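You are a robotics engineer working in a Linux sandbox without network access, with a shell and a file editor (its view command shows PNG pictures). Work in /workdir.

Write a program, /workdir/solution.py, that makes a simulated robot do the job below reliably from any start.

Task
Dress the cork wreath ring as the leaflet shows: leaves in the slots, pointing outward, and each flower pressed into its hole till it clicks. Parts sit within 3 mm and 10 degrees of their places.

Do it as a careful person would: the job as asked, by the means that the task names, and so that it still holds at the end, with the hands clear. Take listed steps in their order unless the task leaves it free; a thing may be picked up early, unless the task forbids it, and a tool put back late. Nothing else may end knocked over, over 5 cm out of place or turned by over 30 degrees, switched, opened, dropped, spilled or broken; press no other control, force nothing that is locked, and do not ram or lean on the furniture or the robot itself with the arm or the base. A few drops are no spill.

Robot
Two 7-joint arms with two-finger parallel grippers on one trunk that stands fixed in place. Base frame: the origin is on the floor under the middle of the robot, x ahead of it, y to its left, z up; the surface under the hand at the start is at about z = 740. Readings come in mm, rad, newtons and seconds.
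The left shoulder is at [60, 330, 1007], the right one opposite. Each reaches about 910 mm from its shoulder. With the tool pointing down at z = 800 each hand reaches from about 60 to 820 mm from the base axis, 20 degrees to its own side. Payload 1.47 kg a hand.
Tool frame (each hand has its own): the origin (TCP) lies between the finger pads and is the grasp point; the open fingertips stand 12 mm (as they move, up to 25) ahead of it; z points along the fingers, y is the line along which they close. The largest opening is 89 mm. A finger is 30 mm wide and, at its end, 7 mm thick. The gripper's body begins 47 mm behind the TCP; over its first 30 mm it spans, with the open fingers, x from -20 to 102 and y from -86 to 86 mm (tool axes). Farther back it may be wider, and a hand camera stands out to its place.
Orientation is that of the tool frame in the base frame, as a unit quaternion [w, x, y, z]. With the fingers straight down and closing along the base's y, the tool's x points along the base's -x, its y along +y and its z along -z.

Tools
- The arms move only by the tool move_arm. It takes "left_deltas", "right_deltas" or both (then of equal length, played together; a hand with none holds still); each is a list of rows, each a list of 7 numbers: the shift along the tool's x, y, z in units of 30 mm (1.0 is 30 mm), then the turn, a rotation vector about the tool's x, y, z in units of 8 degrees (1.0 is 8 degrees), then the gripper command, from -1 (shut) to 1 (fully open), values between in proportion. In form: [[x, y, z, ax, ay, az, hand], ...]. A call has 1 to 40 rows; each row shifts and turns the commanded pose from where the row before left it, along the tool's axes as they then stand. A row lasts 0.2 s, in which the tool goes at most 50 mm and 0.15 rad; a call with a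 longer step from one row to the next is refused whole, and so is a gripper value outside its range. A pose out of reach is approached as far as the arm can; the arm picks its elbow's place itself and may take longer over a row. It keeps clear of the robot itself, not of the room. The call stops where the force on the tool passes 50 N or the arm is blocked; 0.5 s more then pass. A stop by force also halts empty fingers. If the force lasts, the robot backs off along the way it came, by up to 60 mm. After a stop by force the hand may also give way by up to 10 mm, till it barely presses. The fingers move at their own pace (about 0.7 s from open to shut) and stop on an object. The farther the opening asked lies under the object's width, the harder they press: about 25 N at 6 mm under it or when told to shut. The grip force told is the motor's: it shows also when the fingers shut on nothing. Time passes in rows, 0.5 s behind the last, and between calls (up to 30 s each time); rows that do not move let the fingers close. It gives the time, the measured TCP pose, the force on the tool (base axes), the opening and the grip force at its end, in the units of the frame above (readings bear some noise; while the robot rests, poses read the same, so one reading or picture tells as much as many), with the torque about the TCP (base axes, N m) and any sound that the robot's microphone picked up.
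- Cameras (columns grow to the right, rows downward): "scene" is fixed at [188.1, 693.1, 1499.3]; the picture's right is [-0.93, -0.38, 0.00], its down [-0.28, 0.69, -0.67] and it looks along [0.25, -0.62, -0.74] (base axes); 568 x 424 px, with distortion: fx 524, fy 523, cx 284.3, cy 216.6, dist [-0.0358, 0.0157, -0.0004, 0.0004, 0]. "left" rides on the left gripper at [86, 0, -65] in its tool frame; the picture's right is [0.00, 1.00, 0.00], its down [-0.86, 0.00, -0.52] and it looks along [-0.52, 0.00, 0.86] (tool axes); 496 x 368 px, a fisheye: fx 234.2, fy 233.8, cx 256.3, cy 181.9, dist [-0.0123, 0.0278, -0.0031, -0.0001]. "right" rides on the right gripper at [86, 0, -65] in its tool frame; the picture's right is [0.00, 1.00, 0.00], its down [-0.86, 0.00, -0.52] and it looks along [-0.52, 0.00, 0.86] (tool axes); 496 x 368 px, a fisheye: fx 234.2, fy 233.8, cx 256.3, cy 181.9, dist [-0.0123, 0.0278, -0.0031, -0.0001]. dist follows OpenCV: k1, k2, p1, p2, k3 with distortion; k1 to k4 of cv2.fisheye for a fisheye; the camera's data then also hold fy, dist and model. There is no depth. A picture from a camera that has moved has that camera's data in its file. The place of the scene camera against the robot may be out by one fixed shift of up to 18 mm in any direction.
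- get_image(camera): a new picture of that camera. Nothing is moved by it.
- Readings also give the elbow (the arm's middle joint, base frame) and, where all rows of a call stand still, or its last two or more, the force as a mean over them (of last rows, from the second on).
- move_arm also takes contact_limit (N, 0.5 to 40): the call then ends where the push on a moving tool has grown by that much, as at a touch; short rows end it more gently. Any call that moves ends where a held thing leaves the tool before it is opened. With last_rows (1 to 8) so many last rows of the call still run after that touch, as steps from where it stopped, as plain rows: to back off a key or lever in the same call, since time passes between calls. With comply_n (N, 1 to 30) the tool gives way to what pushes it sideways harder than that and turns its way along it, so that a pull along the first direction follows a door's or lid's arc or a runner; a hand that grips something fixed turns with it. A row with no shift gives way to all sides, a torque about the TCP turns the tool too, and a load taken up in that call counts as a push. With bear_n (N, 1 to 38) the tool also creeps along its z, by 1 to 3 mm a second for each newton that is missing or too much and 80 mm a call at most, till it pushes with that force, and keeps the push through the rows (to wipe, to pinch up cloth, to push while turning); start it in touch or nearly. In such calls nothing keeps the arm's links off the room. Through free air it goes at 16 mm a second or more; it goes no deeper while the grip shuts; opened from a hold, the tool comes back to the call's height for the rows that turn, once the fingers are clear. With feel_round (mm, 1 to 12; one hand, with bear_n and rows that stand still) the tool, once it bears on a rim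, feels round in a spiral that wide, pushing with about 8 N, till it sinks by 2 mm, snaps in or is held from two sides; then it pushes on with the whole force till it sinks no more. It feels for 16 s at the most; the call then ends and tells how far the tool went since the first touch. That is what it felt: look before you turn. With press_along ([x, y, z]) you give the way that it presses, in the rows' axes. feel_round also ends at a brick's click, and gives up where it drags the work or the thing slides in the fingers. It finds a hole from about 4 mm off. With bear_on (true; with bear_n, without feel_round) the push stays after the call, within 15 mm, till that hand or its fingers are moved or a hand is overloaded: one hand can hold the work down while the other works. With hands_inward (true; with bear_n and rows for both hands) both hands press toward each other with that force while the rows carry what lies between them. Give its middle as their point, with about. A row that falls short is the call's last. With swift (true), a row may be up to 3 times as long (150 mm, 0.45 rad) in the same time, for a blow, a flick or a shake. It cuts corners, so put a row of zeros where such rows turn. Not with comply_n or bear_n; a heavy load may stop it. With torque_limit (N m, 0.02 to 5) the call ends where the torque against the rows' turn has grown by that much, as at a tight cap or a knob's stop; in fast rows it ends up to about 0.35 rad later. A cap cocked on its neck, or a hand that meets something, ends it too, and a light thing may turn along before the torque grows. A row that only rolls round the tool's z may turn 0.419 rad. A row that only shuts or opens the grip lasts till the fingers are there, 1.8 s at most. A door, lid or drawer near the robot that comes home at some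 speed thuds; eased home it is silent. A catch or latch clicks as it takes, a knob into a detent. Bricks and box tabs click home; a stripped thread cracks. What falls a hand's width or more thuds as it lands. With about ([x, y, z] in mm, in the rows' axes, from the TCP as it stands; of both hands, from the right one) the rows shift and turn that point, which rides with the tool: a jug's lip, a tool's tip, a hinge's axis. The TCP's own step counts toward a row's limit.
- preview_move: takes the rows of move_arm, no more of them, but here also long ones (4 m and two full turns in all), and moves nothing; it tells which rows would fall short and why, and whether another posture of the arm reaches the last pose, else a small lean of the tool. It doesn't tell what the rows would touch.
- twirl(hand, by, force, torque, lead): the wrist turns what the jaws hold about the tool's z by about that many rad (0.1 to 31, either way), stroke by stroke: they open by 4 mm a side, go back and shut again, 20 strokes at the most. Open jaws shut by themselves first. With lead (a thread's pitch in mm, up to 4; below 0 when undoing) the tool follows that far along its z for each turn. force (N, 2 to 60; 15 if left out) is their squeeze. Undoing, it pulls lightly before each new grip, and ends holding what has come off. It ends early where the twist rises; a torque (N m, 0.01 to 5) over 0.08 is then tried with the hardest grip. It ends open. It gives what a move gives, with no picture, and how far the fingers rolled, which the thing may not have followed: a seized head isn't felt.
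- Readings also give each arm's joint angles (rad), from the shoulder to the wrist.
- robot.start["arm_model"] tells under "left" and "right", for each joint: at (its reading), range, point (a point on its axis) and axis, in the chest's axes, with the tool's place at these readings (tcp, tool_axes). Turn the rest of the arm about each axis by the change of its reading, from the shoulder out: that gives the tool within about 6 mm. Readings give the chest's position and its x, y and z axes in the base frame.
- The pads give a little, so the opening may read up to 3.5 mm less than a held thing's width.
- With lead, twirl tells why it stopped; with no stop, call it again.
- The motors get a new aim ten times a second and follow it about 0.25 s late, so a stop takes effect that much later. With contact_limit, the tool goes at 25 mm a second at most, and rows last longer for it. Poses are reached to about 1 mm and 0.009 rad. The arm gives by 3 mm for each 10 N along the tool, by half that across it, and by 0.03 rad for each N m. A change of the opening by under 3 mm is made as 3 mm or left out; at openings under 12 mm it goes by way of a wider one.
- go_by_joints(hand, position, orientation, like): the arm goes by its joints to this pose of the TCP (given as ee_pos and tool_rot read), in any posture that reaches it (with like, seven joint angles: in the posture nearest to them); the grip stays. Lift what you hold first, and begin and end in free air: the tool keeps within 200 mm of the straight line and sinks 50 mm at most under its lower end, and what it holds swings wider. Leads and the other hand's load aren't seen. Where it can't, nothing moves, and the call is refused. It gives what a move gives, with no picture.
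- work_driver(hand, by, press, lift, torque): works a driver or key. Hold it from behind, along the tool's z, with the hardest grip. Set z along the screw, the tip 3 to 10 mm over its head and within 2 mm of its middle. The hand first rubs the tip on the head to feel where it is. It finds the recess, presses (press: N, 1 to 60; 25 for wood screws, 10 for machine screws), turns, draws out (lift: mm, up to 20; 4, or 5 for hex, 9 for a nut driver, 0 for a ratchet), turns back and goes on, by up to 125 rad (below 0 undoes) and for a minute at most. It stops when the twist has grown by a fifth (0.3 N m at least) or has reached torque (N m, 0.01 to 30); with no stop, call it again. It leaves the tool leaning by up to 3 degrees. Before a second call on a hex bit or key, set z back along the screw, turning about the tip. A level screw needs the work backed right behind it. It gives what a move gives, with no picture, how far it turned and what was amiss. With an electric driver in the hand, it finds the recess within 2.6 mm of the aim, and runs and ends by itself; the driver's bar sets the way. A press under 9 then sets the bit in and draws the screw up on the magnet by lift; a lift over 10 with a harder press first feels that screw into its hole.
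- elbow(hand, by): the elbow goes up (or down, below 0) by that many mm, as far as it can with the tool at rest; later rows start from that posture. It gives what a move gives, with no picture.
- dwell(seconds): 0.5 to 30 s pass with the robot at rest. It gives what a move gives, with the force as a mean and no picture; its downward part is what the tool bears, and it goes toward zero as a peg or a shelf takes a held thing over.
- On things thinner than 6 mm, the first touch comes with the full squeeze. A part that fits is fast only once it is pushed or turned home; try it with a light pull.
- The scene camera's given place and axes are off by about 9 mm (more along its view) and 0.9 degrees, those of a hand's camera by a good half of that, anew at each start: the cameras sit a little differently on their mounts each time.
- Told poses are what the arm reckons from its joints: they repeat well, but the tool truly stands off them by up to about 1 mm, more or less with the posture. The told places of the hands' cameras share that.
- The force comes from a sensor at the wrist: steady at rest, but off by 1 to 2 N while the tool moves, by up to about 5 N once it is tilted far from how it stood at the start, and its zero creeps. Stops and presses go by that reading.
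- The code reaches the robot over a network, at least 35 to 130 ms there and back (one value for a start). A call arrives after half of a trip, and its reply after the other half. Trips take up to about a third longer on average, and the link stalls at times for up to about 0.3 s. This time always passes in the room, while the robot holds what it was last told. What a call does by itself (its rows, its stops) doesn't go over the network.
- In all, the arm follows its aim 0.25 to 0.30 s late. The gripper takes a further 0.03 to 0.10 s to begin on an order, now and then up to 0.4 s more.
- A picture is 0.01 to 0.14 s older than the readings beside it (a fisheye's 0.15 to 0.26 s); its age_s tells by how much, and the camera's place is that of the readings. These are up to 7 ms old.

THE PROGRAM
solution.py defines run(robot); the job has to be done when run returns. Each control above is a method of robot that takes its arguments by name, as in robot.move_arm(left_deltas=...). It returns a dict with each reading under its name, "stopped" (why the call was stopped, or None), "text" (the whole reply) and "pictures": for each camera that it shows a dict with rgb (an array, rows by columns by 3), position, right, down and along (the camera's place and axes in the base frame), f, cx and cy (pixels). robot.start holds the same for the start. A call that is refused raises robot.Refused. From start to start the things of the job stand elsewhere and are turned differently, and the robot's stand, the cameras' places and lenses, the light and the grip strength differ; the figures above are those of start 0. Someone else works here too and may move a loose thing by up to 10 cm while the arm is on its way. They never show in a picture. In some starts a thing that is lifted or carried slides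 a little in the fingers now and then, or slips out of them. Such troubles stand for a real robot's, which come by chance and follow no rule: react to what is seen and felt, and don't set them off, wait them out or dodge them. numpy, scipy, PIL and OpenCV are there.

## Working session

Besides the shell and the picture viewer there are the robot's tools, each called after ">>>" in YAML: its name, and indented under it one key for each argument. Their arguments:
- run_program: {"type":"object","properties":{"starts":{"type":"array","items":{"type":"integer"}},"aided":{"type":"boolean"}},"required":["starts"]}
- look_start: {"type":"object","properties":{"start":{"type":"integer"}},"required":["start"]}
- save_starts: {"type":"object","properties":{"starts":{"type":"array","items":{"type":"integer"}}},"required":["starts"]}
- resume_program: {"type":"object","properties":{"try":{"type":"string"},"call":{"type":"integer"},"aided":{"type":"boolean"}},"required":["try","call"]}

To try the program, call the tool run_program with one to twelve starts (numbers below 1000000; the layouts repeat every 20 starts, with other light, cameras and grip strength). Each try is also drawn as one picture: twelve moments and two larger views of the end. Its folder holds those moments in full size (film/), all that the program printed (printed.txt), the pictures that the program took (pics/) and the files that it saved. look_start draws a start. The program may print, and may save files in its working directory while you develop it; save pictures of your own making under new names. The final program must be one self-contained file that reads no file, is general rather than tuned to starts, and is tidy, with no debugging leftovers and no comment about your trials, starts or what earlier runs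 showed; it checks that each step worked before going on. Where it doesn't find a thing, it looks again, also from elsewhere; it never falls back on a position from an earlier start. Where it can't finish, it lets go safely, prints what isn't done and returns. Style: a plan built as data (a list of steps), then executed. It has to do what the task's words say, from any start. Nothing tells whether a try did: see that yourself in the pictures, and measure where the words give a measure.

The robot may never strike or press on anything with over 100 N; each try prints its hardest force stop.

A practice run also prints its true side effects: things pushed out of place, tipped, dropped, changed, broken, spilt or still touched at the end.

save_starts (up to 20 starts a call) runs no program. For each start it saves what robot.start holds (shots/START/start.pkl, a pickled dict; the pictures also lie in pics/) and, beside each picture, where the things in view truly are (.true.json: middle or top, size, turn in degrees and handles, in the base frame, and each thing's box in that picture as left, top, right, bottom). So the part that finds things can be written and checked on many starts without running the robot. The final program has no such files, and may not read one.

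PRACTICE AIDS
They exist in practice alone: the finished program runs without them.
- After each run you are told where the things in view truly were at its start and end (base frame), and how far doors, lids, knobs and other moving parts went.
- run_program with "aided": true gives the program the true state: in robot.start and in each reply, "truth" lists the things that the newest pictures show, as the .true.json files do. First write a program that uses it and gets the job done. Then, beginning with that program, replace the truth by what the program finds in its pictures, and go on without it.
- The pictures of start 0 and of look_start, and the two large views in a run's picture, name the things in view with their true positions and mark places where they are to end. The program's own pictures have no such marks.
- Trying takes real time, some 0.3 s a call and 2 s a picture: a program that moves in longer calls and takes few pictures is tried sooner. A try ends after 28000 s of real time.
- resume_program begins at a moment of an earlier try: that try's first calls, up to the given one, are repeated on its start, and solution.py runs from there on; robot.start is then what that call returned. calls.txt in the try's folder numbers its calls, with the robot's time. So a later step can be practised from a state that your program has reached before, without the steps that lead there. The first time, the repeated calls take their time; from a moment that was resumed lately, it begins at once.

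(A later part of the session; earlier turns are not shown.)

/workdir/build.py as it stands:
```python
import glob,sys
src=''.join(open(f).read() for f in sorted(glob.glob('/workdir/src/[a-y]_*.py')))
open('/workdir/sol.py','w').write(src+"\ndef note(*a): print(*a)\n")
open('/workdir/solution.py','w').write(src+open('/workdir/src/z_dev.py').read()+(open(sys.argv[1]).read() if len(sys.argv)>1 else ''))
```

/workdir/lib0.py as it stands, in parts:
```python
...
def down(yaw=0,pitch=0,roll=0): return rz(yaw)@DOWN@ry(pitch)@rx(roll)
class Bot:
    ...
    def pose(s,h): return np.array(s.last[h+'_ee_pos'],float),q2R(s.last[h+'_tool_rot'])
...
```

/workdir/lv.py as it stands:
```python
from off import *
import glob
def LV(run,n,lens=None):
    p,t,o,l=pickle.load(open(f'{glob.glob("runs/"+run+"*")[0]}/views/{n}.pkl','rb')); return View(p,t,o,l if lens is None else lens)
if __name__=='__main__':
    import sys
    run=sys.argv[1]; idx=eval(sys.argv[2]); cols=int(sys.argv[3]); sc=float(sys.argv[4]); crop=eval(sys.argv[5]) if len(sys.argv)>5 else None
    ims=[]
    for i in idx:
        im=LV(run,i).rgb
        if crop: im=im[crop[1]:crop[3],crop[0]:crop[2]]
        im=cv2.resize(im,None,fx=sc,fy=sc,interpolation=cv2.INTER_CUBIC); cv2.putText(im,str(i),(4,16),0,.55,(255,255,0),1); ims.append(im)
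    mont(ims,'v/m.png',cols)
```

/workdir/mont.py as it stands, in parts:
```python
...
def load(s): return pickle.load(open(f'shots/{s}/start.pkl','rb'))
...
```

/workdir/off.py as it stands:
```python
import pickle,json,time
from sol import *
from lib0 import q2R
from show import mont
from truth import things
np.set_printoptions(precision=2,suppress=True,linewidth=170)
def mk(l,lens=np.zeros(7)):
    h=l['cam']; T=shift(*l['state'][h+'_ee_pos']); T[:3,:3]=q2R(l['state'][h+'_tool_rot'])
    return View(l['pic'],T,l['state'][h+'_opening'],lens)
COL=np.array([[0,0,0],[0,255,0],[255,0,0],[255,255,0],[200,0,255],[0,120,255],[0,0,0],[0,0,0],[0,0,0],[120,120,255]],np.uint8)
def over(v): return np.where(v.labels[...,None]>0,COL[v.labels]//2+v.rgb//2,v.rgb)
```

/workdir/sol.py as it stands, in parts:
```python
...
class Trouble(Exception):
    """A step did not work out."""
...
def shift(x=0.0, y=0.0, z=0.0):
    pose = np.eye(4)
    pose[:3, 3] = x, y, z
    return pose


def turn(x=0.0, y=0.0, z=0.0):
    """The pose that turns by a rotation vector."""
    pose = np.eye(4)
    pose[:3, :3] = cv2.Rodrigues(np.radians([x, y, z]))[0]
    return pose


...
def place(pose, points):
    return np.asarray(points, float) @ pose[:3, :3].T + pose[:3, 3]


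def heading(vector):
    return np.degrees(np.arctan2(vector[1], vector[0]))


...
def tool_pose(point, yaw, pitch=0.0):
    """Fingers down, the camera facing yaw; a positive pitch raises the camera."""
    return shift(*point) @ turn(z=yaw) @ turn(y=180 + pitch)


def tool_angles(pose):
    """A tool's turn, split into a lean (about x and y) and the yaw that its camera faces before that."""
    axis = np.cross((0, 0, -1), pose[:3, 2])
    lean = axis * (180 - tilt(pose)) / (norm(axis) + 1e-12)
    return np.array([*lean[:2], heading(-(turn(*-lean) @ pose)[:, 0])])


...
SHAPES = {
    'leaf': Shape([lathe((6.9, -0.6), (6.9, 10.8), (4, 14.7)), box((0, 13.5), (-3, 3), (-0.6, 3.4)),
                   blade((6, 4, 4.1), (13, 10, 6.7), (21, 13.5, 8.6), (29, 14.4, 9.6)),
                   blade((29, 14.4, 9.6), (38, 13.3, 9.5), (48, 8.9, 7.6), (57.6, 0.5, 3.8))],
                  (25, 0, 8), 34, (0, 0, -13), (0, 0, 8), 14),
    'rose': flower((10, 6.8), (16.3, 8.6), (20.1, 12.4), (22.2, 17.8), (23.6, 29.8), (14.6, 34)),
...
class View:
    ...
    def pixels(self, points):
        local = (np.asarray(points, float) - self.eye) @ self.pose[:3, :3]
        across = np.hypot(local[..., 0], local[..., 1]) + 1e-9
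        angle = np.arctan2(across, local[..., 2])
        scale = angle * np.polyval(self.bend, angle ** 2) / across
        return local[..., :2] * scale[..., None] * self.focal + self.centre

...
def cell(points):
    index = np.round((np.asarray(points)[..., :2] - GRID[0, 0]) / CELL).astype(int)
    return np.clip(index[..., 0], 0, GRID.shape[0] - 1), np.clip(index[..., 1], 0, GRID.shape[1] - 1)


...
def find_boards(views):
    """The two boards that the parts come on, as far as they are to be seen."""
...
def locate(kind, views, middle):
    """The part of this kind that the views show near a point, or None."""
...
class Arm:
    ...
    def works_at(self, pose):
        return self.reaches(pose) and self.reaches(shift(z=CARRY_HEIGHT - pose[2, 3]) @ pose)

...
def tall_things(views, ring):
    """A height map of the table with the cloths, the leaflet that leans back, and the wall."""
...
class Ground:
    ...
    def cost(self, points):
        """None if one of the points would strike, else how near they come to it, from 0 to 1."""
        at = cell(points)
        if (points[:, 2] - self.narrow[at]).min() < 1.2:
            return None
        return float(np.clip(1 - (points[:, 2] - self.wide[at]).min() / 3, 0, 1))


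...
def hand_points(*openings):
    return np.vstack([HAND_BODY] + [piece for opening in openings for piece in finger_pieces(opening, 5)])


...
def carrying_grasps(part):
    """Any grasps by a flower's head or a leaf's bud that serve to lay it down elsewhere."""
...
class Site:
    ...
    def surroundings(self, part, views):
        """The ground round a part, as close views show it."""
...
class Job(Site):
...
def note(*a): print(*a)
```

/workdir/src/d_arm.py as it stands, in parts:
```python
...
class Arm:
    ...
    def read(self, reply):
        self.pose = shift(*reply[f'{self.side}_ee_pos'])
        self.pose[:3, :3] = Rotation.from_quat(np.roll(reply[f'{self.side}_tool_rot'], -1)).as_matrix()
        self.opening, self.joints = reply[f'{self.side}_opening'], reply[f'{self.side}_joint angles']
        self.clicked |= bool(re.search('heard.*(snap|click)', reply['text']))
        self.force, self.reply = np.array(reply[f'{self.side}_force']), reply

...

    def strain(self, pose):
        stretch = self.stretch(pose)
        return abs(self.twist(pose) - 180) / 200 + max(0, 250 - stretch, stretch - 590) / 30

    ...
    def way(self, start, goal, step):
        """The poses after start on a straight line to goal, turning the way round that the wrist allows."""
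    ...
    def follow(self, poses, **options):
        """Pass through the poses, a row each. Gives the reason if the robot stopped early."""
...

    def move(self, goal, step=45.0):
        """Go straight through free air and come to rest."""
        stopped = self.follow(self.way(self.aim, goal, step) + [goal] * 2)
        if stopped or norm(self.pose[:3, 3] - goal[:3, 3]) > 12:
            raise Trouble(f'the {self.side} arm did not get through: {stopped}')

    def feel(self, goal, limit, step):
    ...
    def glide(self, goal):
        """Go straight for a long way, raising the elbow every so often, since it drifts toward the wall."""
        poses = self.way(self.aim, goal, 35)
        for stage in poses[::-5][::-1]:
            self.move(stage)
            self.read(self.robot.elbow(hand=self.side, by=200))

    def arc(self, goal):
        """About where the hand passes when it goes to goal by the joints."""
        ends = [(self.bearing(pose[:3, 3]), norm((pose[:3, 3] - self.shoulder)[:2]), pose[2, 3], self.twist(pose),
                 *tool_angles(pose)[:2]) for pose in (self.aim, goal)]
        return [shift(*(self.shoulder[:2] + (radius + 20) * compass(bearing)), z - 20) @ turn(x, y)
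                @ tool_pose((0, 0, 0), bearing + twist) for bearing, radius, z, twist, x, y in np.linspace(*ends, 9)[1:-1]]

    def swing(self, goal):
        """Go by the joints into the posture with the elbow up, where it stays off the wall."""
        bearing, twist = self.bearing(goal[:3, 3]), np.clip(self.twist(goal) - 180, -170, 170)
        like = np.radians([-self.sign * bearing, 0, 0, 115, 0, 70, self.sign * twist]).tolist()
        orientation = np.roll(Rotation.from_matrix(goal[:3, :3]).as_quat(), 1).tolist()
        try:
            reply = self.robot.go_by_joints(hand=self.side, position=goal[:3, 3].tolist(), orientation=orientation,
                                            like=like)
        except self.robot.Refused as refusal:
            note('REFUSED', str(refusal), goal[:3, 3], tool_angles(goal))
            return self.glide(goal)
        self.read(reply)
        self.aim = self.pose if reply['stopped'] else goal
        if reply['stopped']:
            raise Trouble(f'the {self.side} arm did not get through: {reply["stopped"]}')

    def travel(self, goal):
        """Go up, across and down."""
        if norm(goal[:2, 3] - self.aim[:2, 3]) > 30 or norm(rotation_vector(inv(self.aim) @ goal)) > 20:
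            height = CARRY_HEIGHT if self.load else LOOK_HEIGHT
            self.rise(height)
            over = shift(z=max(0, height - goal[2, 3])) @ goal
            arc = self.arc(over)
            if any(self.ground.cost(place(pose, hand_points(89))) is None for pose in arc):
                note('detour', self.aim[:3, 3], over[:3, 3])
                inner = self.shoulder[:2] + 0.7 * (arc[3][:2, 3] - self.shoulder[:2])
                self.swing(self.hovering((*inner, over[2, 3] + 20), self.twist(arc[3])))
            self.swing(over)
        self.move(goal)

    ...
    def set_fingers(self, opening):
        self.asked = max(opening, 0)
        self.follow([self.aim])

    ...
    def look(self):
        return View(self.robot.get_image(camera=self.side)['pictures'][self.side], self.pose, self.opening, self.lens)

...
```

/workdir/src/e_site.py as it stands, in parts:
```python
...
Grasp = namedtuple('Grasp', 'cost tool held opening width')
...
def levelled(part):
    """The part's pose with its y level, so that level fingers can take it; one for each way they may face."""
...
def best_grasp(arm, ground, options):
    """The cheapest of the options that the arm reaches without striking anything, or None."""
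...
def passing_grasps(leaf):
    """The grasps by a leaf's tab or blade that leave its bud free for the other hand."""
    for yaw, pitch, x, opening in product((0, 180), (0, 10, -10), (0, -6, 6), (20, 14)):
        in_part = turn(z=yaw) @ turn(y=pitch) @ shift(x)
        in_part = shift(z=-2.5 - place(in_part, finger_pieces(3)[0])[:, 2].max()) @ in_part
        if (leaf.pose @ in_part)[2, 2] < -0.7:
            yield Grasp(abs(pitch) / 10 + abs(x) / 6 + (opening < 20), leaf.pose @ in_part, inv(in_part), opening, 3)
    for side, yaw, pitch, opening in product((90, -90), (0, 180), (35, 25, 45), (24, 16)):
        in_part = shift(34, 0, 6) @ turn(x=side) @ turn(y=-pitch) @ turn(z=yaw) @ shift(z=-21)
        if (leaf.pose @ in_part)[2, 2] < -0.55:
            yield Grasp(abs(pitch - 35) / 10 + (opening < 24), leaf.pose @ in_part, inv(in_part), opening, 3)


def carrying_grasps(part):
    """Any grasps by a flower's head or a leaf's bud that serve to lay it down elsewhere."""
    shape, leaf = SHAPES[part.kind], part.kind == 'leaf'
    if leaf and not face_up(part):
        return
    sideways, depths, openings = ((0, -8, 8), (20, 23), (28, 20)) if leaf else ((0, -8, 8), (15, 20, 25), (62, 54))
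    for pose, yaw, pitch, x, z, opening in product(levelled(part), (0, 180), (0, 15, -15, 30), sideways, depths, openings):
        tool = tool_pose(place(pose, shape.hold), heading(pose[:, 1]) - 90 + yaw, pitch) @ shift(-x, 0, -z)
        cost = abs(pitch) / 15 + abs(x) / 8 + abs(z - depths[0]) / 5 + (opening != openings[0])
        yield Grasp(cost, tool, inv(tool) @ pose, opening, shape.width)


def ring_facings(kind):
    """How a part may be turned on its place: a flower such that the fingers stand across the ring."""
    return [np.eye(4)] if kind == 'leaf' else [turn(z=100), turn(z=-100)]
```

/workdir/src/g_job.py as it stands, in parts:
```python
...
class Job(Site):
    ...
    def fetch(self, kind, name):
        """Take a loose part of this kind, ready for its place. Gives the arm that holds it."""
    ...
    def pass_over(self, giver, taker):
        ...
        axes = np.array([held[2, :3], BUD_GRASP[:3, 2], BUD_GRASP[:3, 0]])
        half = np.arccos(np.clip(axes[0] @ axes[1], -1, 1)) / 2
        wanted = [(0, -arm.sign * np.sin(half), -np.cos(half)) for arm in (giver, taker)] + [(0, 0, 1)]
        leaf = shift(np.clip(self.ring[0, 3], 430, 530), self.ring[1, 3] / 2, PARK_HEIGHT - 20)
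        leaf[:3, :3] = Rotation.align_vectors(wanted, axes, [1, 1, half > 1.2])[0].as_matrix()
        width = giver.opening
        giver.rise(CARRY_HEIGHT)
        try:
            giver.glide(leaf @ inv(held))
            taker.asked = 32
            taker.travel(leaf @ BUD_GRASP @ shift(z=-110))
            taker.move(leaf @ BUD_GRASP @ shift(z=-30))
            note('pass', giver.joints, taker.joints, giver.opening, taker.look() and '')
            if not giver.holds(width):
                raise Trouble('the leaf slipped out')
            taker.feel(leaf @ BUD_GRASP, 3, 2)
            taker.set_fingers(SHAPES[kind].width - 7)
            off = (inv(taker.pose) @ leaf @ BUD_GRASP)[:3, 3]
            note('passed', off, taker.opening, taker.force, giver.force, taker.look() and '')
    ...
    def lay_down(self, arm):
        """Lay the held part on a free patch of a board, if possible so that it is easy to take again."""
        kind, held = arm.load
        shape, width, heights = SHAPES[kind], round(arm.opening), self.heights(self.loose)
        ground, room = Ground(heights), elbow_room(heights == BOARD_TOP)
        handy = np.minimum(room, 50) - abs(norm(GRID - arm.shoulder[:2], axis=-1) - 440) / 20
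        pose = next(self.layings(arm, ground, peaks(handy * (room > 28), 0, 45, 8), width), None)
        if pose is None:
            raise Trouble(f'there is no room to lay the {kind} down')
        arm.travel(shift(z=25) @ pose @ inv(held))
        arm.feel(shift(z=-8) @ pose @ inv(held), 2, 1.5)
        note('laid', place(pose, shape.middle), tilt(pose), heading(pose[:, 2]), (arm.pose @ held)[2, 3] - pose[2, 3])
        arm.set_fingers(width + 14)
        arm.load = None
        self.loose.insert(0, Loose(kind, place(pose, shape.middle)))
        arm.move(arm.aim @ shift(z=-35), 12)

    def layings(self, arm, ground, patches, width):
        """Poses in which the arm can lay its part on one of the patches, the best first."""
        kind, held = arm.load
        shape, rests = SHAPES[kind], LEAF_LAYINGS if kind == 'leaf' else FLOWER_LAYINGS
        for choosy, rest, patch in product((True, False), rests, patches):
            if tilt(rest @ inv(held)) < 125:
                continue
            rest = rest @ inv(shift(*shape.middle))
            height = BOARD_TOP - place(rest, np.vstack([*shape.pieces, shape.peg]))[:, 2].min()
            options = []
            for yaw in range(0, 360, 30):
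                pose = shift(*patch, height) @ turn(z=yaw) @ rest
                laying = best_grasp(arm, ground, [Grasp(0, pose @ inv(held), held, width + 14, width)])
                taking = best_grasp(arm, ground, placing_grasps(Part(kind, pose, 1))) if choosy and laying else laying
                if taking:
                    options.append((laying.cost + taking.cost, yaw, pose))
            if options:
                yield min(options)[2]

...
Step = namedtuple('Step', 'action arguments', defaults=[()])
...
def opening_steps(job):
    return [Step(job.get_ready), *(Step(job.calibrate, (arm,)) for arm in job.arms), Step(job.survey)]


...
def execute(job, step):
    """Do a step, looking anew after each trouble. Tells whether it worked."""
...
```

```bash
cd /workdir && cat truth.py; python3 -c "
import json,glob
for s in (3,10,0):
    f=sorted(glob.glob(f'shots/{s}/pics/*scene*.true.json'))[0]
    d=json.load(open(f))
    for t in (d if isinstance(d,list) else d.get('things',d)):
        if 'leaf ' not in str(t.get('name'))+' ' or 'leaflet' in str(t.get('name')): print(s,{k:v for k,v in t.items() if k!='box'})
" | cut -c1-200 | grep -v "rose\|poppy\|dahlia"; cat t20.py | head -40; cat t22.py | head -40
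```

```text
import json,glob
def things(s):
    out=[]
    for c in ['scene','left','right']:
        for t in json.load(open(f'shots/{s}/pics/000_{c}.true.json'))['things']:
            if not any(o['centre']==t['centre'] and o['name']==t['name'] for o in out): out.append(t)
    return sorted(out,key=lambda t:t['name'])
if __name__=='__main__':
  for s in range(20):
    print('---',s)
    for t in things(s): print('  ',t['name'],t['centre'],t['size'],t['yaw'],t['tilt'],t['foot_top_z'],{k:v for k,v in t.items() if k not in('name','centre','size','yaw','tilt','foot_top_z','box')} or '')
3 {'name': 'cork wreath ring', 'centre': [456.0, -20.0, 757.0], 'size': [258.0, 258.0, 34.0], 'yaw': 24.0, 'tilt': 0, 'foot_top_z': [740.0, 774.0]}
10 {'name': 'cork wreath ring', 'centre': [511.0, 22.0, 757.0], 'size': [258.0, 258.0, 34.0], 'yaw': -171.0, 'tilt': 0, 'foot_top_z': [740.0, 774.0]}
0 {'name': 'cork wreath ring', 'centre': [405.0, -29.0, 757.0], 'size': [258.0, 258.0, 34.0], 'yaw': -19.0, 'tilt': 0, 'foot_top_z': [740.0, 774.0]}
from lv import *
st=pickle.load(open('shots/10/start.pkl','rb'))
class R: start=st
J=Job(R); J.ring=shift(511,22,764); arm=J.arms[0]
V=[LV('017_start10',n) for n in range(12,20)]
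J.tall=tall_things(V,J.ring); arm.ground=Ground(J.tall)
for y in (-300,-200,-100,0,100,200,300,350,400): print(y,[int(J.tall[cell((x,y))]) for x in range(660,900,20)])
arm.aim=LV('017_start10',60).tool.copy(); arm.aim[2,3]=870; arm.joints=np.r_[np.zeros(6),np.radians(arm.twist(arm.aim)-180)]
J.look_for_loose=lambda arm,pose: pose
import sol
sol.locate=lambda *a: None
J.use=lambda a:a
for m in ((628,410,762),(425,498,762)):
    P=J.examine(arm,Loose('leaf',np.array(m,float)))[1]; print(arm.aim[:3,3],P[0][:3,3],tool_angles(P[0]))
    for p in arm.arc(P[0]):
        h=place(p,hand_points(89)); print('  ',p[:3,3],tool_angles(p)[2].round(),(h[:,2]-J.tall[cell(h)]).min().round())
from lv import *
import re
def hovers(run,kind='slot'):
    out=[]
    L=open(glob.glob(f'runs/{run}')[0]+'/log.txt').read().split('\n')
    for i,l in enumerate(L):
        w=l.split()
        if len(w)>3 and w[2]=='try' and w[3]==kind:
            j=i+1; last=None
            while 'push' in L[j]: last=np.array(re.findall(r'\[([^\]]*)\]',L[j])[0].split(),float); j+=1
            out.append((int(w[1][1:]),int(w[5]),last))
    return out
RUNS=sorted(d[5:] for d in glob.glob('runs/01[57]_*'))
def LV2(run,n):
    p,t,o,l=pickle.load(open(f'runs/{run}/views/{n}.pkl','rb')); return View(p,t,o,l)
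if __name__=='__main__':
    ims=[]
    for run in RUNS:
        for n,a,last in hovers(run)[1:9:3]:
            v=LV2(run,n); pose=measure_held(v,'leaf',v.tool@inv(BUD_GRASP))
            c=v.pixels(place(pose,(-4,0,-5))).astype(int); S=4; h=20
            im=cv2.resize(v.rgb[c[1]-h:c[1]+h,c[0]-h:c[0]+h],None,fx=S,fy=S,interpolation=cv2.INTER_CUBIC)
            im=np.clip(im*(150/np.median(im[:50,60:100])),0,255).astype(np.uint8)
            for p in place(pose,[(-4.35,0,-13)]): cv2.circle(im,tuple(((v.pixels(p)-c+h+.5)*S).astype(int)),1,(255,0,0),-1)
            cv2.putText(im,f'{run[9:]} {last[2]:.0f}',(2,150),0,.45,(255,255,0),1); ims.append(im)
    mont(ims,'v/m.png',9)
```

```bash
cd /workdir && cat > t30.py <<'E'
from lv import *
st=pickle.load(open('shots/3/start.pkl','rb'))
class R: start=st
J=Job(R); J.ring=shift(455,-18,764)@turn(z=-65.6); arm=J.arms[1]
V=[LV('017_start3',n) for n in range(180,188)]
J.tall=tall_things(V,J.ring); J.boards=find_boards(V)
for y in (-240,-220,-200,-180,-160,-140,-120,-100,0,100,200): print(y,[int(J.tall[cell((x,y))]) for x in range(680,800,10)])
views=[LV('017_start3',n) for n in (195,196,197)]
part=locate('poppy',views,np.array([695,-165,774.]))
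print(part.pose, place(part.pose,SHAPES['poppy'].middle))
ground=J.surroundings(part,views)
O=list(carrying_grasps(part))
print(len(O),sum(arm.works_at(o.tool) for o in O),sum(ground.cost(place(o.tool,hand_points(o.opening,o.width))) is not None for o in O))
# leaflet plane: photo-consistency over (x0, slope, yaw)
best=[]
A,B=views[0],views[1]
for x0 in range(700,760,3):
  for ang in range(30,86,3):
    u,v=np.meshgrid(np.arange(5,110,1.),np.arange(-190,-60,1.))
    P=np.dstack([x0+u*np.cos(np.radians(ang)),v,740+u*np.sin(np.radians(ang))])
    I=[cv2.remap(w.rgb[...,1].astype(np.float32),w.pixels(P).astype(np.float32),None,1) for w in views]
    best.append((np.corrcoef(I[0].ravel(),I[1].ravel())[0,1]+np.corrcoef(I[2].ravel(),I[1].ravel())[0,1],x0,ang))
print(sorted(best)[-5:])
E
python3 t30.py
```

```text
board [455.  292.5] 0.0 0.7986956238746643
board [ 455.  -347.5] 0.0 0.8074798583984375
-240 [740, 740, 740, 740, 740, 747, 766, 787, 802, 811, 815, 815]
-220 [740, 740, 740, 740, 740, 770, 796, 822, 849, 868, 875, 875]
-200 [740, 740, 740, 740, 740, 770, 800, 830, 860, 888, 918, 935]
-180 [740, 740, 740, 740, 740, 756, 786, 816, 846, 876, 906, 936]
-160 [740, 740, 740, 740, 740, 755, 785, 815, 845, 875, 905, 935]
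-140 [740, 740, 740, 740, 740, 766, 793, 820, 850, 880, 910, 940]
-120 [740, 740, 740, 740, 762, 792, 820, 846, 871, 898, 925, 952]
-100 [740, 740, 740, 740, 770, 800, 829, 859, 889, 919, 949, 978]
0 [740, 740, 740, 740, 762, 792, 822, 852, 882, 912, 942, 972]
100 [740, 740, 740, 740, 762, 792, 822, 852, 882, 912, 942, 957]
200 [740, 740, 740, 740, 740, 740, 740, 740, 740, 740, 740, 740]
[[   0.29    0.86    0.41  692.3 ]
 [  -0.51    0.51   -0.7  -153.04]
 [  -0.81   -0.01    0.58  747.79]
 [   0.      0.      0.      1.  ]] [ 701.   -167.69  760.06]
144 126 0
[(np.float64(0.7560983298719568), 721, 63), (np.float64(0.7614745487184029), 724, 69), (np.float64(0.7751991481503717), 715, 60), (np.float64(0.8015070639993069), 721, 66), (np.float64(0.8124397632946992), 718, 63)]
```

```bash
cd /workdir && grep -H " pass\| laid" runs/01[57]_*/log.txt | sed 's/log.txt//; s/runs\///' | cut -c1-150; python3 lv.py 017_start3 "[94,95,107,121,122,96]" 3 1.0
```

```text
015_start0/:566s p78 pass (-0.23 0.26 0.45 2.43 1.70 1.38 0.45) (-0.79 0.30 0.85 2.46 1.50 1.36 -2.66) 2.90 
015_start0/:572s p79 passed [0.3 -0.2 -0.1] 14.00 [2.1 1.1 0.4] [0.7 -0.8 0.0] 
015_start15/:568s p84 TROUBLE put the left arm did not get through: stopped (left hand): the force on the tool passed its limit at 50 N (the readings 
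015_start15/:578s p84 laid [492.5 250.0 762.3] 172.00 -180.00 -0.38
015_start15/:845s p129 pass (0.10 0.42 0.14 2.17 1.74 1.41 0.54) (-0.32 0.38 0.31 2.22 1.49 1.49 -2.58) 2.80 
015_start15/:851s p130 passed [-0.2 -1.6 0.6] 14.00 [2.4 -0.2 -0.7] [0.2 -0.3 -1.9] 
015_start15/:1340s p198 laid [500.0 -340.0 781.4] 54.00 -150.00 -6.54
017_start1/:512s p67 laid [480.0 387.5 772.1] 18.00 180.00 -0.71
017_start1/:564s p72 pass (1.59 -0.38 -1.11 2.29 0.55 0.73 -3.06) (1.04 -0.28 -0.55 2.35 0.79 0.80 2.51) 4.00 
017_start1/:570s p73 passed [0.5 -2.3 -0.4] 14.10 [-1.6 2.2 2.3] [-1.6 -0.2 -0.9] 
017_start1/:765s p95 laid [500.0 -312.5 780.0] 70.00 180.00 0.19
017_start10/:451s p60 TROUBLE put the left arm did not get through: stopped (left hand): the force on the tool passed its limit at 50 N (the readings 
017_start10/:889s p123 laid [462.5 -360.0 779.4] 54.00 30.00 -0.85
017_start11/:650s p88 pass (-0.27 0.17 0.24 2.40 1.52 1.55 -2.56) (-0.22 0.20 0.49 2.35 1.74 1.34 -2.56) 2.80 
017_start11/:656s p89 passed [0.2 0.0 -0.2] 14.00 [2.7 1.0 -2.3] [-0.3 -0.5 -0.2] 
017_start11/:1072s p145 laid [467.5 -242.5 779.4] 54.00 150.00 -3.53
017_start11/:1308s p175 laid [462.5 -152.5 781.4] 54.00 -120.00 -6.41
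017_start13/:588s p76 pass (0.05 0.31 0.13 2.19 1.69 1.43 0.63) (-0.27 0.29 0.32 2.21 1.54 1.48 -2.49) 2.80 
017_start13/:594s p77 passed [-0.4 0.1 0.4] 14.00 [-1.1 -1.7 -1.1] [0.6 0.0 0.0] 
017_start18/:504s p69 pass (-0.18 0.27 0.26 2.36 1.66 1.57 0.52) (-0.25 0.24 0.39 2.35 1.66 1.47 -2.58) 2.80 
017_start18/:510s p70 passed [0.5 -0.3 -0.2] 14.00 [2.5 -1.2 1.1] [0.5 0.6 -0.4] 
017_start18/:694s p93 laid [500.0 -310.0 779.4] 54.00 150.00 0.55
017_start19/:450s p67 pass (0.38 0.26 -0.27 2.38 1.76 1.68 0.52) (-0.20 0.20 0.27 2.39 1.63 1.54 -2.59) 2.90 
017_start19/:455s p68 passed [-0.0 0.2 0.0] 14.00 [-1.8 -0.6 1.1] [-0.3 0.6 0.1] 
017_start19/:540s p75 pass (-0.11 0.18 0.27 2.38 1.68 1.44 0.57) (-0.21 0.15 0.30 2.39 1.61 1.49 -2.54) 2.90 
017_start19/:546s p76 passed [0.1 0.4 0.1] 14.00 [0.2 -0.2 0.8] [-0.4 0.6 0.1] 
017_start3/:422s p56 laid [495.0 265.0 772.1] 18.00 180.00 2.83
017_start3/:695s p94 pass (1.90 -0.32 -1.38 2.18 0.58 0.72 -3.06) (0.89 -0.23 -0.50 2.30 0.82 0.90 2.42) 4.30 
017_start3/:700s p95 passed [0.0 -0.7 -0.5] 14.00 [-0.2 0.9 0.5] [-0.7 -0.3 0.2] 
017_start3/:775s p102 laid [497.5 285.0 772.1] 18.00 180.00 -0.38
017_start3/:824s p107 pass (1.90 -0.32 -1.38 2.18 0.59 0.72 -3.06) (0.87 -0.23 -0.49 2.30 0.82 0.89 2.43) 1.60 
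017_start3/:846s p107 laid [497.5 285.0 772.4] 90.00 120.00 7.70
017_start3/:949s p121 pass (1.90 -0.32 -1.38 2.18 0.58 0.72 -3.06) (0.89 -0.23 -0.50 2.30 0.82 0.89 2.43) 4.30 
017_start3/:954s p122 passed [-0.6 -0.5 -0.3] 14.00 [-0.7 1.2 0.7] [-0.6 0.0 0.0] 
017_start3/:1197s p159 laid [500.0 -335.0 779.4] 54.00 -30.00 0.06
017_start3/:1811s p274 laid [500.0 -335.0 779.4] 54.00 -30.00 -2.10
017_start3/:2053s p304 laid [500.0 -335.0 781.4] 54.00 -150.00 -3.96
017_start4/:480s p67 pass (-0.26 0.32 0.29 2.30 1.60 1.59 0.54) (-0.24 0.29 0.43 2.29 1.69 1.42 -2.58) 2.60 
017_start4/:486s p68 passed [-0.2 -0.5 -0.6] 13.90 [1.1 -0.3 -0.2] [-0.3 0.6 -0.8] 
017_start5/:678s p91 laid [500.0 -360.0 779.4] 54.00 150.00 -0.96
017_start6/:520s p71 pass (-0.19 0.38 0.31 2.12 1.58 1.42 -2.48) (-0.26 0.37 0.40 2.11 1.57 1.39 -2.46) 2.70 
017_start6/:526s p72 passed [0.0 0.1 0.5] 14.00 [0.7 0.6 -0.1] [1.8 -0.8 -1.0] 
017_start9/:507s p69 pass (-0.43 0.38 0.50 2.15 1.49 1.41 -2.48) (-0.23 0.36 0.44 2.13 1.62 1.33 -2.48) 2.70 
017_start9/:513s p70 passed [0.1 0.5 -0.4] 13.90 [0.0 -0.7 -0.4] [0.1 -0.5 1.2] 
```

View /workdir/v/m.png

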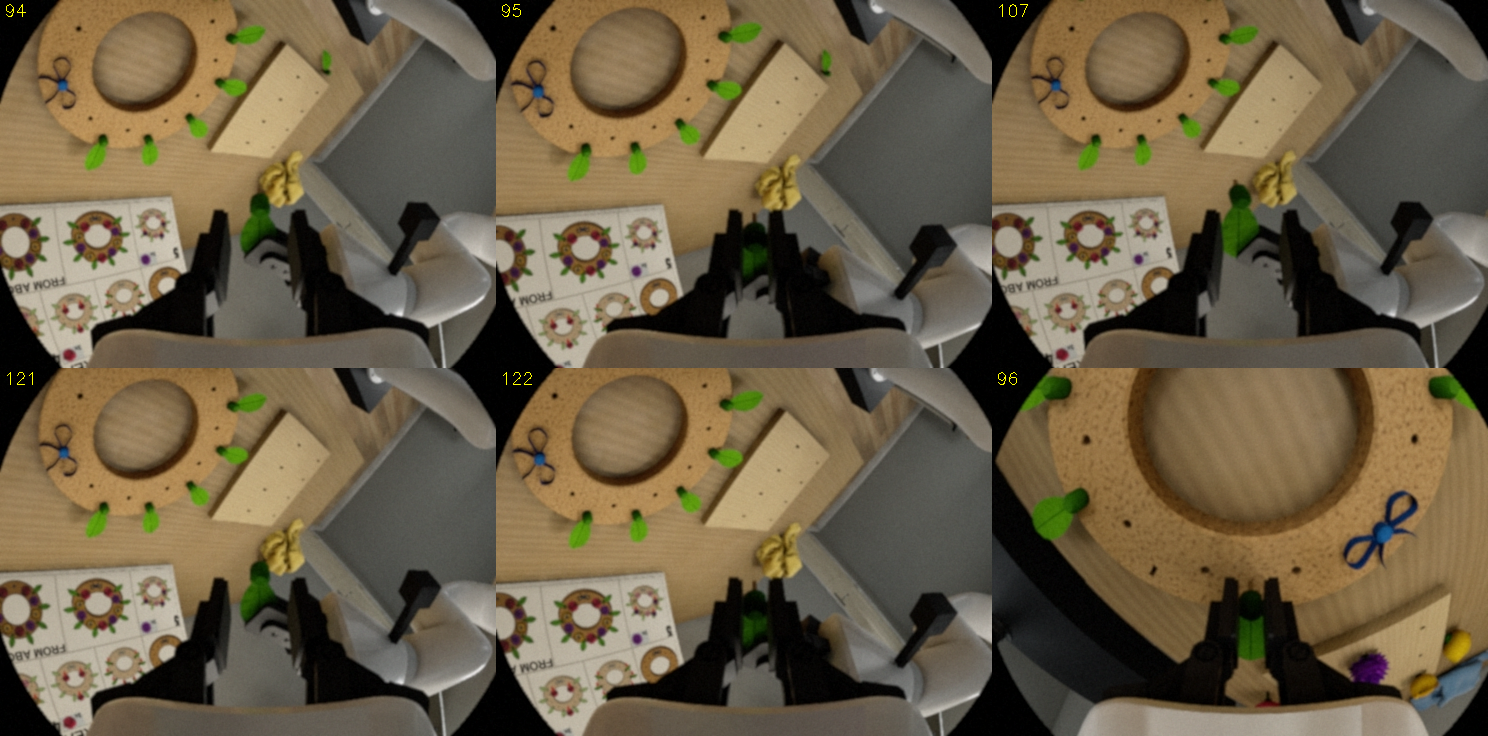

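```bash
cd /workdir && for r in 017_start1 017_start3 017_start4 017_start6 017_start9 017_start13 017_start18 017_start19; do echo == $r; grep -A9 " passed" runs/$r/log.txt | grep -v "part\|still\|grip\|ring" | cut -c1-120; done; sed -n 44,58p runs/017_start3/log.txt | cut -c1-150
```

```text
== 017_start1
570s p73 passed [0.5 -2.3 -0.4] 14.10 [-1.6 2.2 2.3] [-1.6 -0.2 -0.9] 
586s p73 REFUSED it found no way there; nothing moved [348.6 -31.7 895.0] [-0.0 0.0 -133.1]
605s p74 held [-5.9 -0.7 0.1] [-0.0 -1.0 -3.5]
605s p74 try slot 1 0
609s p74   push 3 [-0.4 -0.3 5.5] [0.1 0.1 0.3] False
612s p75 held [5.7 0.6 0.5] [-0.0 -4.0 -0.0]
612s p75 try slot 1 1
621s p75   push 3 [1.0 0.0 -12.7] [0.2 0.3 0.3] False
624s p76 check [1.6 0.4 0.0] [0.0 -0.0 -0.6] 1.00
== 017_start3
700s p95 passed [0.0 -0.7 -0.5] 14.00 [-0.2 0.9 0.5] [-0.7 -0.3 0.2] 
722s p96 held [-4.3 -0.2 0.1] [0.0 -1.0 -0.0]
722s p96 try slot 8 0
726s p96   push 3 [-0.0 -0.2 5.6] [-0.2 0.6 0.3] False
729s p97 held [5.2 0.3 0.4] [-0.0 -3.0 0.0]
729s p97 try slot 8 1
738s p97   push 3 [1.1 0.1 -12.4] [0.2 1.2 0.7] False
740s p98 check [1.4 0.4 -0.0] [0.0 0.0 -0.6] 0.99
--
954s p122 passed [-0.6 -0.5 -0.3] 14.00 [-0.7 1.2 0.7] [-0.6 0.0 0.0] 
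975s p123 held [-4.3 -0.5 0.4] [-0.1 -3.0 -4.0]
975s p123 try slot 7 0
979s p123   push 3 [-0.2 -0.2 6.1] [-0.6 0.9 0.3] False
982s p124 held [5.3 0.3 0.4] [0.0 -3.0 0.5]
982s p124 try slot 7 1
991s p124   push 3 [0.8 -0.0 -12.5] [-0.2 1.2 0.3] False
993s p125 check [1.5 0.3 -0.0] [0.0 -0.0 -0.5] 0.99
== 017_start4
486s p68 passed [-0.2 -0.5 -0.6] 13.90 [1.1 -0.3 -0.2] [-0.3 0.6 -0.8] 
506s p69 held [-1.0 0.1 -0.1] [0.0 1.0 0.0]
506s p69 try slot 3 0
511s p69   push 3 [-0.6 -0.4 0.2] [1.0 1.4 0.9] False
514s p69   push 6 [0.4 -0.3 -6.9] [-0.4 -0.3 0.7] False
517s p69   push 6 [-0.8 -0.3 -10.9] [0.8 1.0 0.7] False
519s p69   push 5 [-0.5 -0.5 -11.0] [0.4 0.5 1.0] False
521s p69   push 8 [-0.2 -0.6 -11.0] [0.4 0.6 0.9] False
524s p70 check [1.4 -0.1 0.0] [-0.0 -0.0 -0.1] 0.99
== 017_start6
526s p72 passed [0.0 0.1 0.5] 14.00 [0.7 0.6 -0.1] [1.8 -0.8 -1.0] 
547s p73 held [-3.1 -0.5 -0.1] [-0.0 1.0 0.0]
547s p73 try slot 8 0
553s p73   push 3 [-0.2 -0.2 0.3] [-0.4 0.4 0.2] False
556s p73   push 6 [0.1 -0.4 -6.6] [1.7 1.3 1.1] False
559s p73   push 6 [-0.2 0.1 -10.2] [0.6 0.8 0.6] False
560s p73   push 5 [-0.1 0.0 -10.2] [1.0 0.6 0.9] False
562s p73   push 8 [-0.1 0.0 -10.2] [0.9 0.4 1.0] False
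565s p74 check [1.6 0.4 0.0] [-0.0 -0.0 -0.2] 0.99
== 017_start9
513s p70 passed [0.1 0.5 -0.4] 13.90 [0.0 -0.7 -0.4] [0.1 -0.5 1.2] 
534s p71 held [-5.3 0.2 -0.4] [-0.0 4.0 -0.0]
534s p71 try slot 3 0
542s p71   push 3 [-1.5 0.3 -10.8] [-0.2 1.2 -0.1] False
544s p71   push 5 [-1.5 0.3 -10.8] [-0.5 0.9 -0.1] False
546s p71   push 8 [-1.5 0.3 -10.8] [-0.6 1.0 0.2] False
548s p72 check [1.5 0.6 -0.0] [-0.0 0.0 0.0] 0.99
586s p78 drag [-26.1 -24.1] [-42.2 -38.8] [1.4 1.2 0.6]
== 017_start13
594s p77 passed [-0.4 0.1 0.4] 14.00 [-1.1 -1.7 -1.1] [0.6 0.0 0.0] 
614s p78 held [-1.7 -0.3 -0.3] [0.0 3.0 -0.5]
614s p78 try slot 8 0
619s p78   push 3 [-0.6 0.5 -0.0] [0.6 0.5 0.7] False
622s p78   push 6 [0.1 -0.2 -7.3] [1.6 1.6 1.6] False
625s p78   push 6 [0.0 0.3 -11.0] [0.7 0.7 0.9] False
627s p78   push 5 [0.4 0.1 -11.0] [0.2 1.0 0.9] False
629s p78   push 8 [0.5 0.1 -11.0] [0.7 0.5 0.8] False
631s p79 check [1.6 0.1 0.0] [0.0 -0.0 0.1] 0.99
== 017_start18
510s p70 passed [0.5 -0.3 -0.2] 14.00 [2.5 -1.2 1.1] [0.5 0.6 -0.4] 
530s p71 held [-2.7 0.1 -0.0] [0.0 0.0 -0.5]
530s p71 try slot 1 0
538s p71   push 3 [-0.5 0.2 -11.2] [0.7 0.1 -0.1] False
540s p71   push 5 [-0.5 0.1 -11.2] [0.7 0.0 -0.3] False
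542s p71   push 8 [-0.5 0.1 -11.3] [0.6 0.1 -0.1] False
544s p72 check [1.7 -0.3 0.0] [0.0 -0.0 -0.3] 0.99
== 017_start19
455s p68 passed [-0.0 0.2 0.0] 14.00 [-1.8 -0.6 1.1] [-0.3 0.6 0.1] 
475s p69 held [-1.8 0.4 0.0] [-0.0 0.0 0.0]
475s p69 try slot 5 0
481s p69   push 3 [-0.3 -0.3 -5.3] [0.7 0.6 0.6] False
484s p69   push 6 [-0.1 -0.0 -10.9] [-1.3 -0.4 5.4] False
485s p69   push 5 [-0.0 -0.1 -10.9] [0.2 0.2 1.6] False
487s p69   push 8 [-0.0 0.0 -10.9] [0.2 0.1 1.1] False
490s p70 check [1.4 0.2 0.0] [0.0 -0.0 -0.3] 0.99
--
546s p76 passed [0.1 0.4 0.1] 14.00 [0.2 -0.2 0.8] [-0.4 0.6 0.1] 
565s p77 held [-3.1 -0.4 -0.1] [-0.0 1.0 0.5]
565s p77 try slot 4 0
571s p77   push 3 [-0.4 0.2 -3.9] [0.8 0.7 0.8] False
574s p77   push 6 [-0.1 0.3 -11.0] [0.1 0.0 0.8] False
576s p77   push 5 [-0.1 0.3 -11.0] [-0.1 -0.1 1.2] False
578s p77   push 8 [-0.1 0.2 -11.0] [-0.3 -0.1 1.3] False
580s p78 check [1.6 0.2 0.0] [0.0 -0.0 -0.0] 1.00
306s p47 still 0.98 [0.1 -0.0 -90.2] 1.24
311s p47 grip 14.00 [-0.1 -0.1 -0.1] [0.1 -0.2 -0.1]
320s p48 held [3.0 -1.1 0.2] [0.0 -2.0 1.0]
320s p48 try slot 5 0
326s p48   push 3 [-0.4 0.2 -1.0] [-0.2 -0.2 -0.2] False
327s p48   push 6 [-0.4 0.1 -1.2] [-0.6 0.2 0.5] False
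330s p49 held [-0.0 -0.1 -0.2] [-0.1 2.0 3.0]
330s p49 try slot 5 1
336s p49   push 3 [-0.0 0.2 -1.7] [-0.3 -0.2 0.1] False
337s p49   push 6 [0.1 0.3 -1.8] [-0.3 -0.1 0.6] False
340s p50 held [-1.4 0.3 -0.1] [0.0 1.0 -0.5]
340s p50 try slot 5 2
346s p50   push 3 [0.1 0.8 -0.6] [-0.3 -0.3 0.7] False
348s p50   push 6 [0.0 0.7 -0.6] [-0.6 -0.6 1.0] False
350s p51 held [-0.6 0.4 0.0] [0.0 0.0 -0.0]
```

```bash
cd /workdir && python3 - <<'E'
import re
def sub(f,a,b):
    s=open(f).read(); assert s.count(a)==1,(f,a,s.count(a)); open(f,'w').write(s.replace(a,b))
sub('src/e_site.py',"shift(34, 0, 6) @ turn(x=side)","shift(34, 0, 11) @ turn(x=side)")
s=open('src/e_site.py').read()
a=s.index("    sideways, depths, openings = ((0, -8, 8), (20, 23)"); b=s.index("def ring_facings")
s=s[:a]+'''    pose = levelled(part)[0]
    yaws, rolls, depths, openings = ((0, 180), [0], (20, 23), (28, 20)) if leaf else \\
                                    (range(0, 360, 20), (0, 15, -15), (15, 20, 25), (62, 54))
    for yaw, roll, pitch in product(yaws, rolls, (0, 15, -15, 30)):
        hand = tool_pose(place(pose, shape.hold), heading(pose[:, 1]) - 90 + yaw, pitch) @ turn(x=roll)
        askew = abs(hand[:3, 1] @ pose[:3, 2])
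        for x, z, opening in product((0, -8, 8), depths, openings) if askew < 0.55 else ():
            tool = hand @ shift(-x, 0, -z)
            cost = 12 * askew + (abs(pitch) + abs(roll)) / 15 + abs(x) / 8 + abs(z - depths[0]) / 5
            yield Grasp(cost + (opening != openings[0]), tool, inv(tool) @ pose, opening, shape.width)


'''+s[b:]
open('src/e_site.py','w').write(s)
sub('src/d_arm.py','''        """Go straight for a long way, raising the elbow every so often, since it drifts toward the wall."""
        poses = self.way(self.aim, goal, 35)
        for stage in poses[::-5][::-1]:
            self.move(stage)
            self.read(self.robot.elbow(hand=self.side, by=200))
''','''        """Go straight for a long way, raising the elbow every so often, since it drifts toward the wall."""
        for stage in self.way(self.aim, goal, 30)[::-5][::-1]:
            self.must(self.follow(self.way(self.aim, stage, 31)))
            self.read(self.robot.elbow(hand=self.side, by=200))
            self.must(self.reply['stopped'])
''')
sub('src/d_arm.py','''        stopped = self.follow(self.way(self.aim, goal, step) + [goal] * 2)
        if stopped or norm(self.pose[:3, 3] - goal[:3, 3]) > 12:
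            raise Trouble(f'the {self.side} arm did not get through: {stopped}')
''','''        self.must(self.follow(self.way(self.aim, goal, step) + [goal] * 2))
        if norm(self.pose[:3, 3] - goal[:3, 3]) > 12:
            raise Trouble(f'the {self.side} arm fell short')
''')
sub('src/d_arm.py','''    def move(self, goal, step=45.0):
''','''    def must(self, stopped):
        if stopped:
            self.aim = self.pose
            raise Trouble(f'the {self.side} arm did not get through: {stopped}')

    def move(self, goal, step=45.0):
''')
sub('src/d_arm.py','''        self.aim = self.pose if reply['stopped'] else goal
        if reply['stopped']:
            raise Trouble(f'the {self.side} arm did not get through: {reply["stopped"]}')
''','''        self.aim = goal
        self.must(reply['stopped'])
''')
sub('src/d_arm.py','''        """Go up, across and down."""
''','''        """Go up, across and down. A part is carried slowly, so that it does not fly far if it slips."""
''')
sub('src/d_arm.py','''            arc = self.arc(over)
            if any(self.ground.cost(place(pose, hand_points(89))) is None for pose in arc):
''','''            line, arc = self.way(self.aim, over, 35), self.arc(over)
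            if self.load and self.clears(line) and all(map(self.reaches, line)):
                self.glide(over)
            elif not self.clears(arc):
''')
sub('src/d_arm.py','''    def strain(self, pose):
''','''    def clears(self, poses):
        return all(self.ground.cost(place(pose, hand_points(89))) is not None for pose in poses)

    def strain(self, pose):
''')
sub('src/g_job.py','''            giver.glide(leaf @ inv(held))
''','''            giver.glide(leaf @ inv(held))
            giver.move(leaf @ inv(held))
''')
sub('src/g_job.py','''        arm.set_fingers(width + 14)
        arm.load = None
''','''        self.release(arm, width)
        arm.load = None
''')
sub('src/g_job.py','''    def layings(self''','''    def release(self, arm, width):
        arm.set_fingers(max(13, width + 2))
        arm.set_fingers(width + 14)

    def layings(self''')
E
cat > tail3.py <<'E'

def run(robot):
    job = Job(robot)
    assert all(execute(job, step) for step in opening_steps(job))
    def A(arm, width):
        arm.set_fingers(max(13, width + 2)); arm.set_fingers(width + 14)
    def B(arm, width):
        arm.move(shift(z=1.0) @ arm.aim); arm.set_fingers(max(13, width + 2)); arm.move(arm.aim); arm.look(); arm.set_fingers(width + 14)
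    def C(arm, width):
        arm.set_fingers(max(13, width + 2)); arm.move(arm.aim); arm.look()
    def cycle_(v):
        arm = job.fetch('leaf', 'slot 1')
        note('VARIANT', v.__name__, arm.side)
        job.release = v
        job.lay_down(arm)
        arm.look()
    for v in (A, B, C) * 3:
        execute(job, Step(cycle_, (v,)))
    job.fetch('leaf', 'slot 1')
E
python3 build.py tail3.py && sed -i 's/^ground=J.surr/import time; t=time.time(); ground=J.surr/' t30.py && cat > t31.py <<'E'
exec(open('t30.py').read().split('# leaflet plane')[0])
g=best_grasp(arm,ground,carrying_grasps(part)); print(time.time()-t,g and (g.cost,tool_angles(g.tool),g.opening,g.tool[:3,1]@part.pose[:3,2]))
E
python3 t31.py | tail -2
```

```text
2052 1278 83
0.8825187683105469 (np.float64(7.538601840143564), array([ 11.61,  -9.5 , -39.31]), 54, np.float64(-0.11689063831489802))
```

>>> run_program:
  starts: [12,14]
  aided: true

```text
start 12: the program ran to its end; ended at 595 s after 435 calls; force stops 0; side effects: wreath leaf is still touched; picture: runs/018_start12/film.png
truly, at the start (base frame, mm): cork wreath ring middle [563.0, -22.0, 757.0], turned 57.0 degrees; leaf pick middle [449.0, 351.0, 759.0], turned 7.0 degrees; leaf pick middle [465.0, 243.0, 759.0], turned -90.0 degrees; leaf pick middle [525.0, 350.0, 759.0], turned -90.0 degrees; leaf pick middle [718.0, 390.0, 747.0], turned 44.0 degrees; leaf pick middle [585.0, 350.0, 759.0], turned -90.0 degrees; leaf pick middle [585.0, 243.0, 759.0], turned -90.0 degrees; leaf pick middle [645.0, 350.0, 759.0], turned -90.0 degrees; leaf pick middle [645.0, 243.0, 759.0], turned -90.0 degrees; paper rose middle [655.0, -475.0, 765.0], turned 27.0 degrees; paper poppy middle [654.0, -270.0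, 769.0], turned -51.0 degrees; paper dahlia middle [502.0, -342.0, 769.0], turned -11.0 degrees; paper poppy middle [577.0, -343.0, 769.0], turned 173.0 degrees; paper rose middle [504.0, -267.0, 769.0], turned 69.0 degrees; paper dahlia middle [411.0, -321.0, 765.0], turned -6.0 degrees; paper poppy middle [466.0, -503.0, 765.0], turned 77.0 degrees
truly, at the end (base frame, mm): cork wreath ring middle [563.0, -22.0, 757.0], turned 57.0 degrees; leaf pick middle [449.0, 351.0, 759.0], turned 7.0 degrees; leaf pick middle [465.0, 243.0, 759.0], turned -90.0 degrees; leaf pick middle [532.0, 323.0, 786.0], turned 150.0 degrees; leaf pick middle [718.0, 390.0, 747.0], turned 44.0 degrees; leaf pick middle [609.0, 340.0, 771.0], turned -173.0 degrees; leaf pick middle [621.0, 225.0, 769.0], turned 159.0 degrees; leaf pick middle [529.0, 261.0, 771.0], turned 37.0 degrees; leaf pick middle [645.0, 276.0, 771.0], turned 165.0 degrees; paper rose middle [655.0, -475.0, 765.0], turned 27.0 degrees; paper poppy middle [654.0, -270.0, 769.0], turned -51.0 degrees; paper dahlia middle [502.0, -342.0, 769.0], turned -11.0 degrees; paper poppy middle [577.0, -343.0, 769.0], turned 173.0 degrees; paper rose middle [504.0, -267.0, 769.0], turned 69.0 degrees; paper dahlia middle [411.0, -321.0, 765.0], turned -6.0 degrees; paper poppy middle [466.0, -503.0, 765.0], turned 77.0 degrees
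cycle_: the leaf is no longer where it was

start 14: the program ran to its end; ended at 528 s after 369 calls; force stops 0; side effects: wreath leaf is still touched; picture: runs/018_start14/film.png
truly, at the start (base frame, mm): cork wreath ring middle [439.0, 124.0, 757.0], turned 174.0 degrees; leaf pick middle [357.0, 492.0, 759.0], turned -92.0 degrees; leaf pick middle [353.0, 385.0, 759.0], turned -92.0 degrees; leaf pick middle [314.0, 579.0, 747.0], turned 166.0 degrees; leaf pick middle [412.0, 383.0, 759.0], turned -92.0 degrees; leaf pick middle [477.0, 487.0, 759.0], turned -92.0 degrees; leaf pick middle [472.0, 380.0, 759.0], turned -92.0 degrees; leaf pick middle [575.0, 573.0, 747.0], turned 133.0 degrees; leaf pick middle [599.0, 426.0, 751.0], turned 104.0 degrees; paper rose middle [346.0, -247.0, 765.0], turned 86.0 degrees; paper poppy middle [554.0, -107.0, 769.0], turned -53.0 degrees; paper dahlia middle [393.0, -355.0, 765.0], turned -54.0 degrees; paper poppy middle [474.0, -342.0, 765.0], turned -31.0 degrees; paper rose middle [404.0, -100.0, 769.0], turned 67.0 degrees; paper dahlia middle [476.0, -178.0, 769.0], turned 107.0 degrees; paper poppy middle [311.0, -174.0, 765.0], turned -31.0 degrees
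truly, at the end (base frame, mm): cork wreath ring middle [439.0, 124.0, 757.0], turned 174.0 degrees; leaf pick middle [406.0, 506.0, 771.0], turned -143.0 degrees; leaf pick middle [353.0, 385.0, 781.0], turned -93.0 degrees; leaf pick middle [314.0, 579.0, 747.0], turned 166.0 degrees; leaf pick middle [426.0, 442.0, 771.0], turned 157.0 degrees; leaf pick middle [484.0, 470.0, 771.0], turned -155.0 degrees; leaf pick middle [500.0, 387.0, 771.0], turned -173.0 degrees; leaf pick middle [575.0, 573.0, 747.0], turned 133.0 degrees; leaf pick middle [599.0, 426.0, 751.0], turned 104.0 degrees; paper rose middle [346.0, -247.0, 765.0], turned 86.0 degrees; paper poppy middle [554.0, -107.0, 769.0], turned -53.0 degrees; paper dahlia middle [393.0, -355.0, 765.0], turned -54.0 degrees; paper poppy middle [474.0, -342.0, 765.0], turned -31.0 degrees; paper rose middle [404.0, -100.0, 769.0], turned 67.0 degrees; paper dahlia middle [476.0, -178.0, 769.0], turned 107.0 degrees; paper poppy middle [311.0, -174.0, 765.0], turned -31.0 degrees
```

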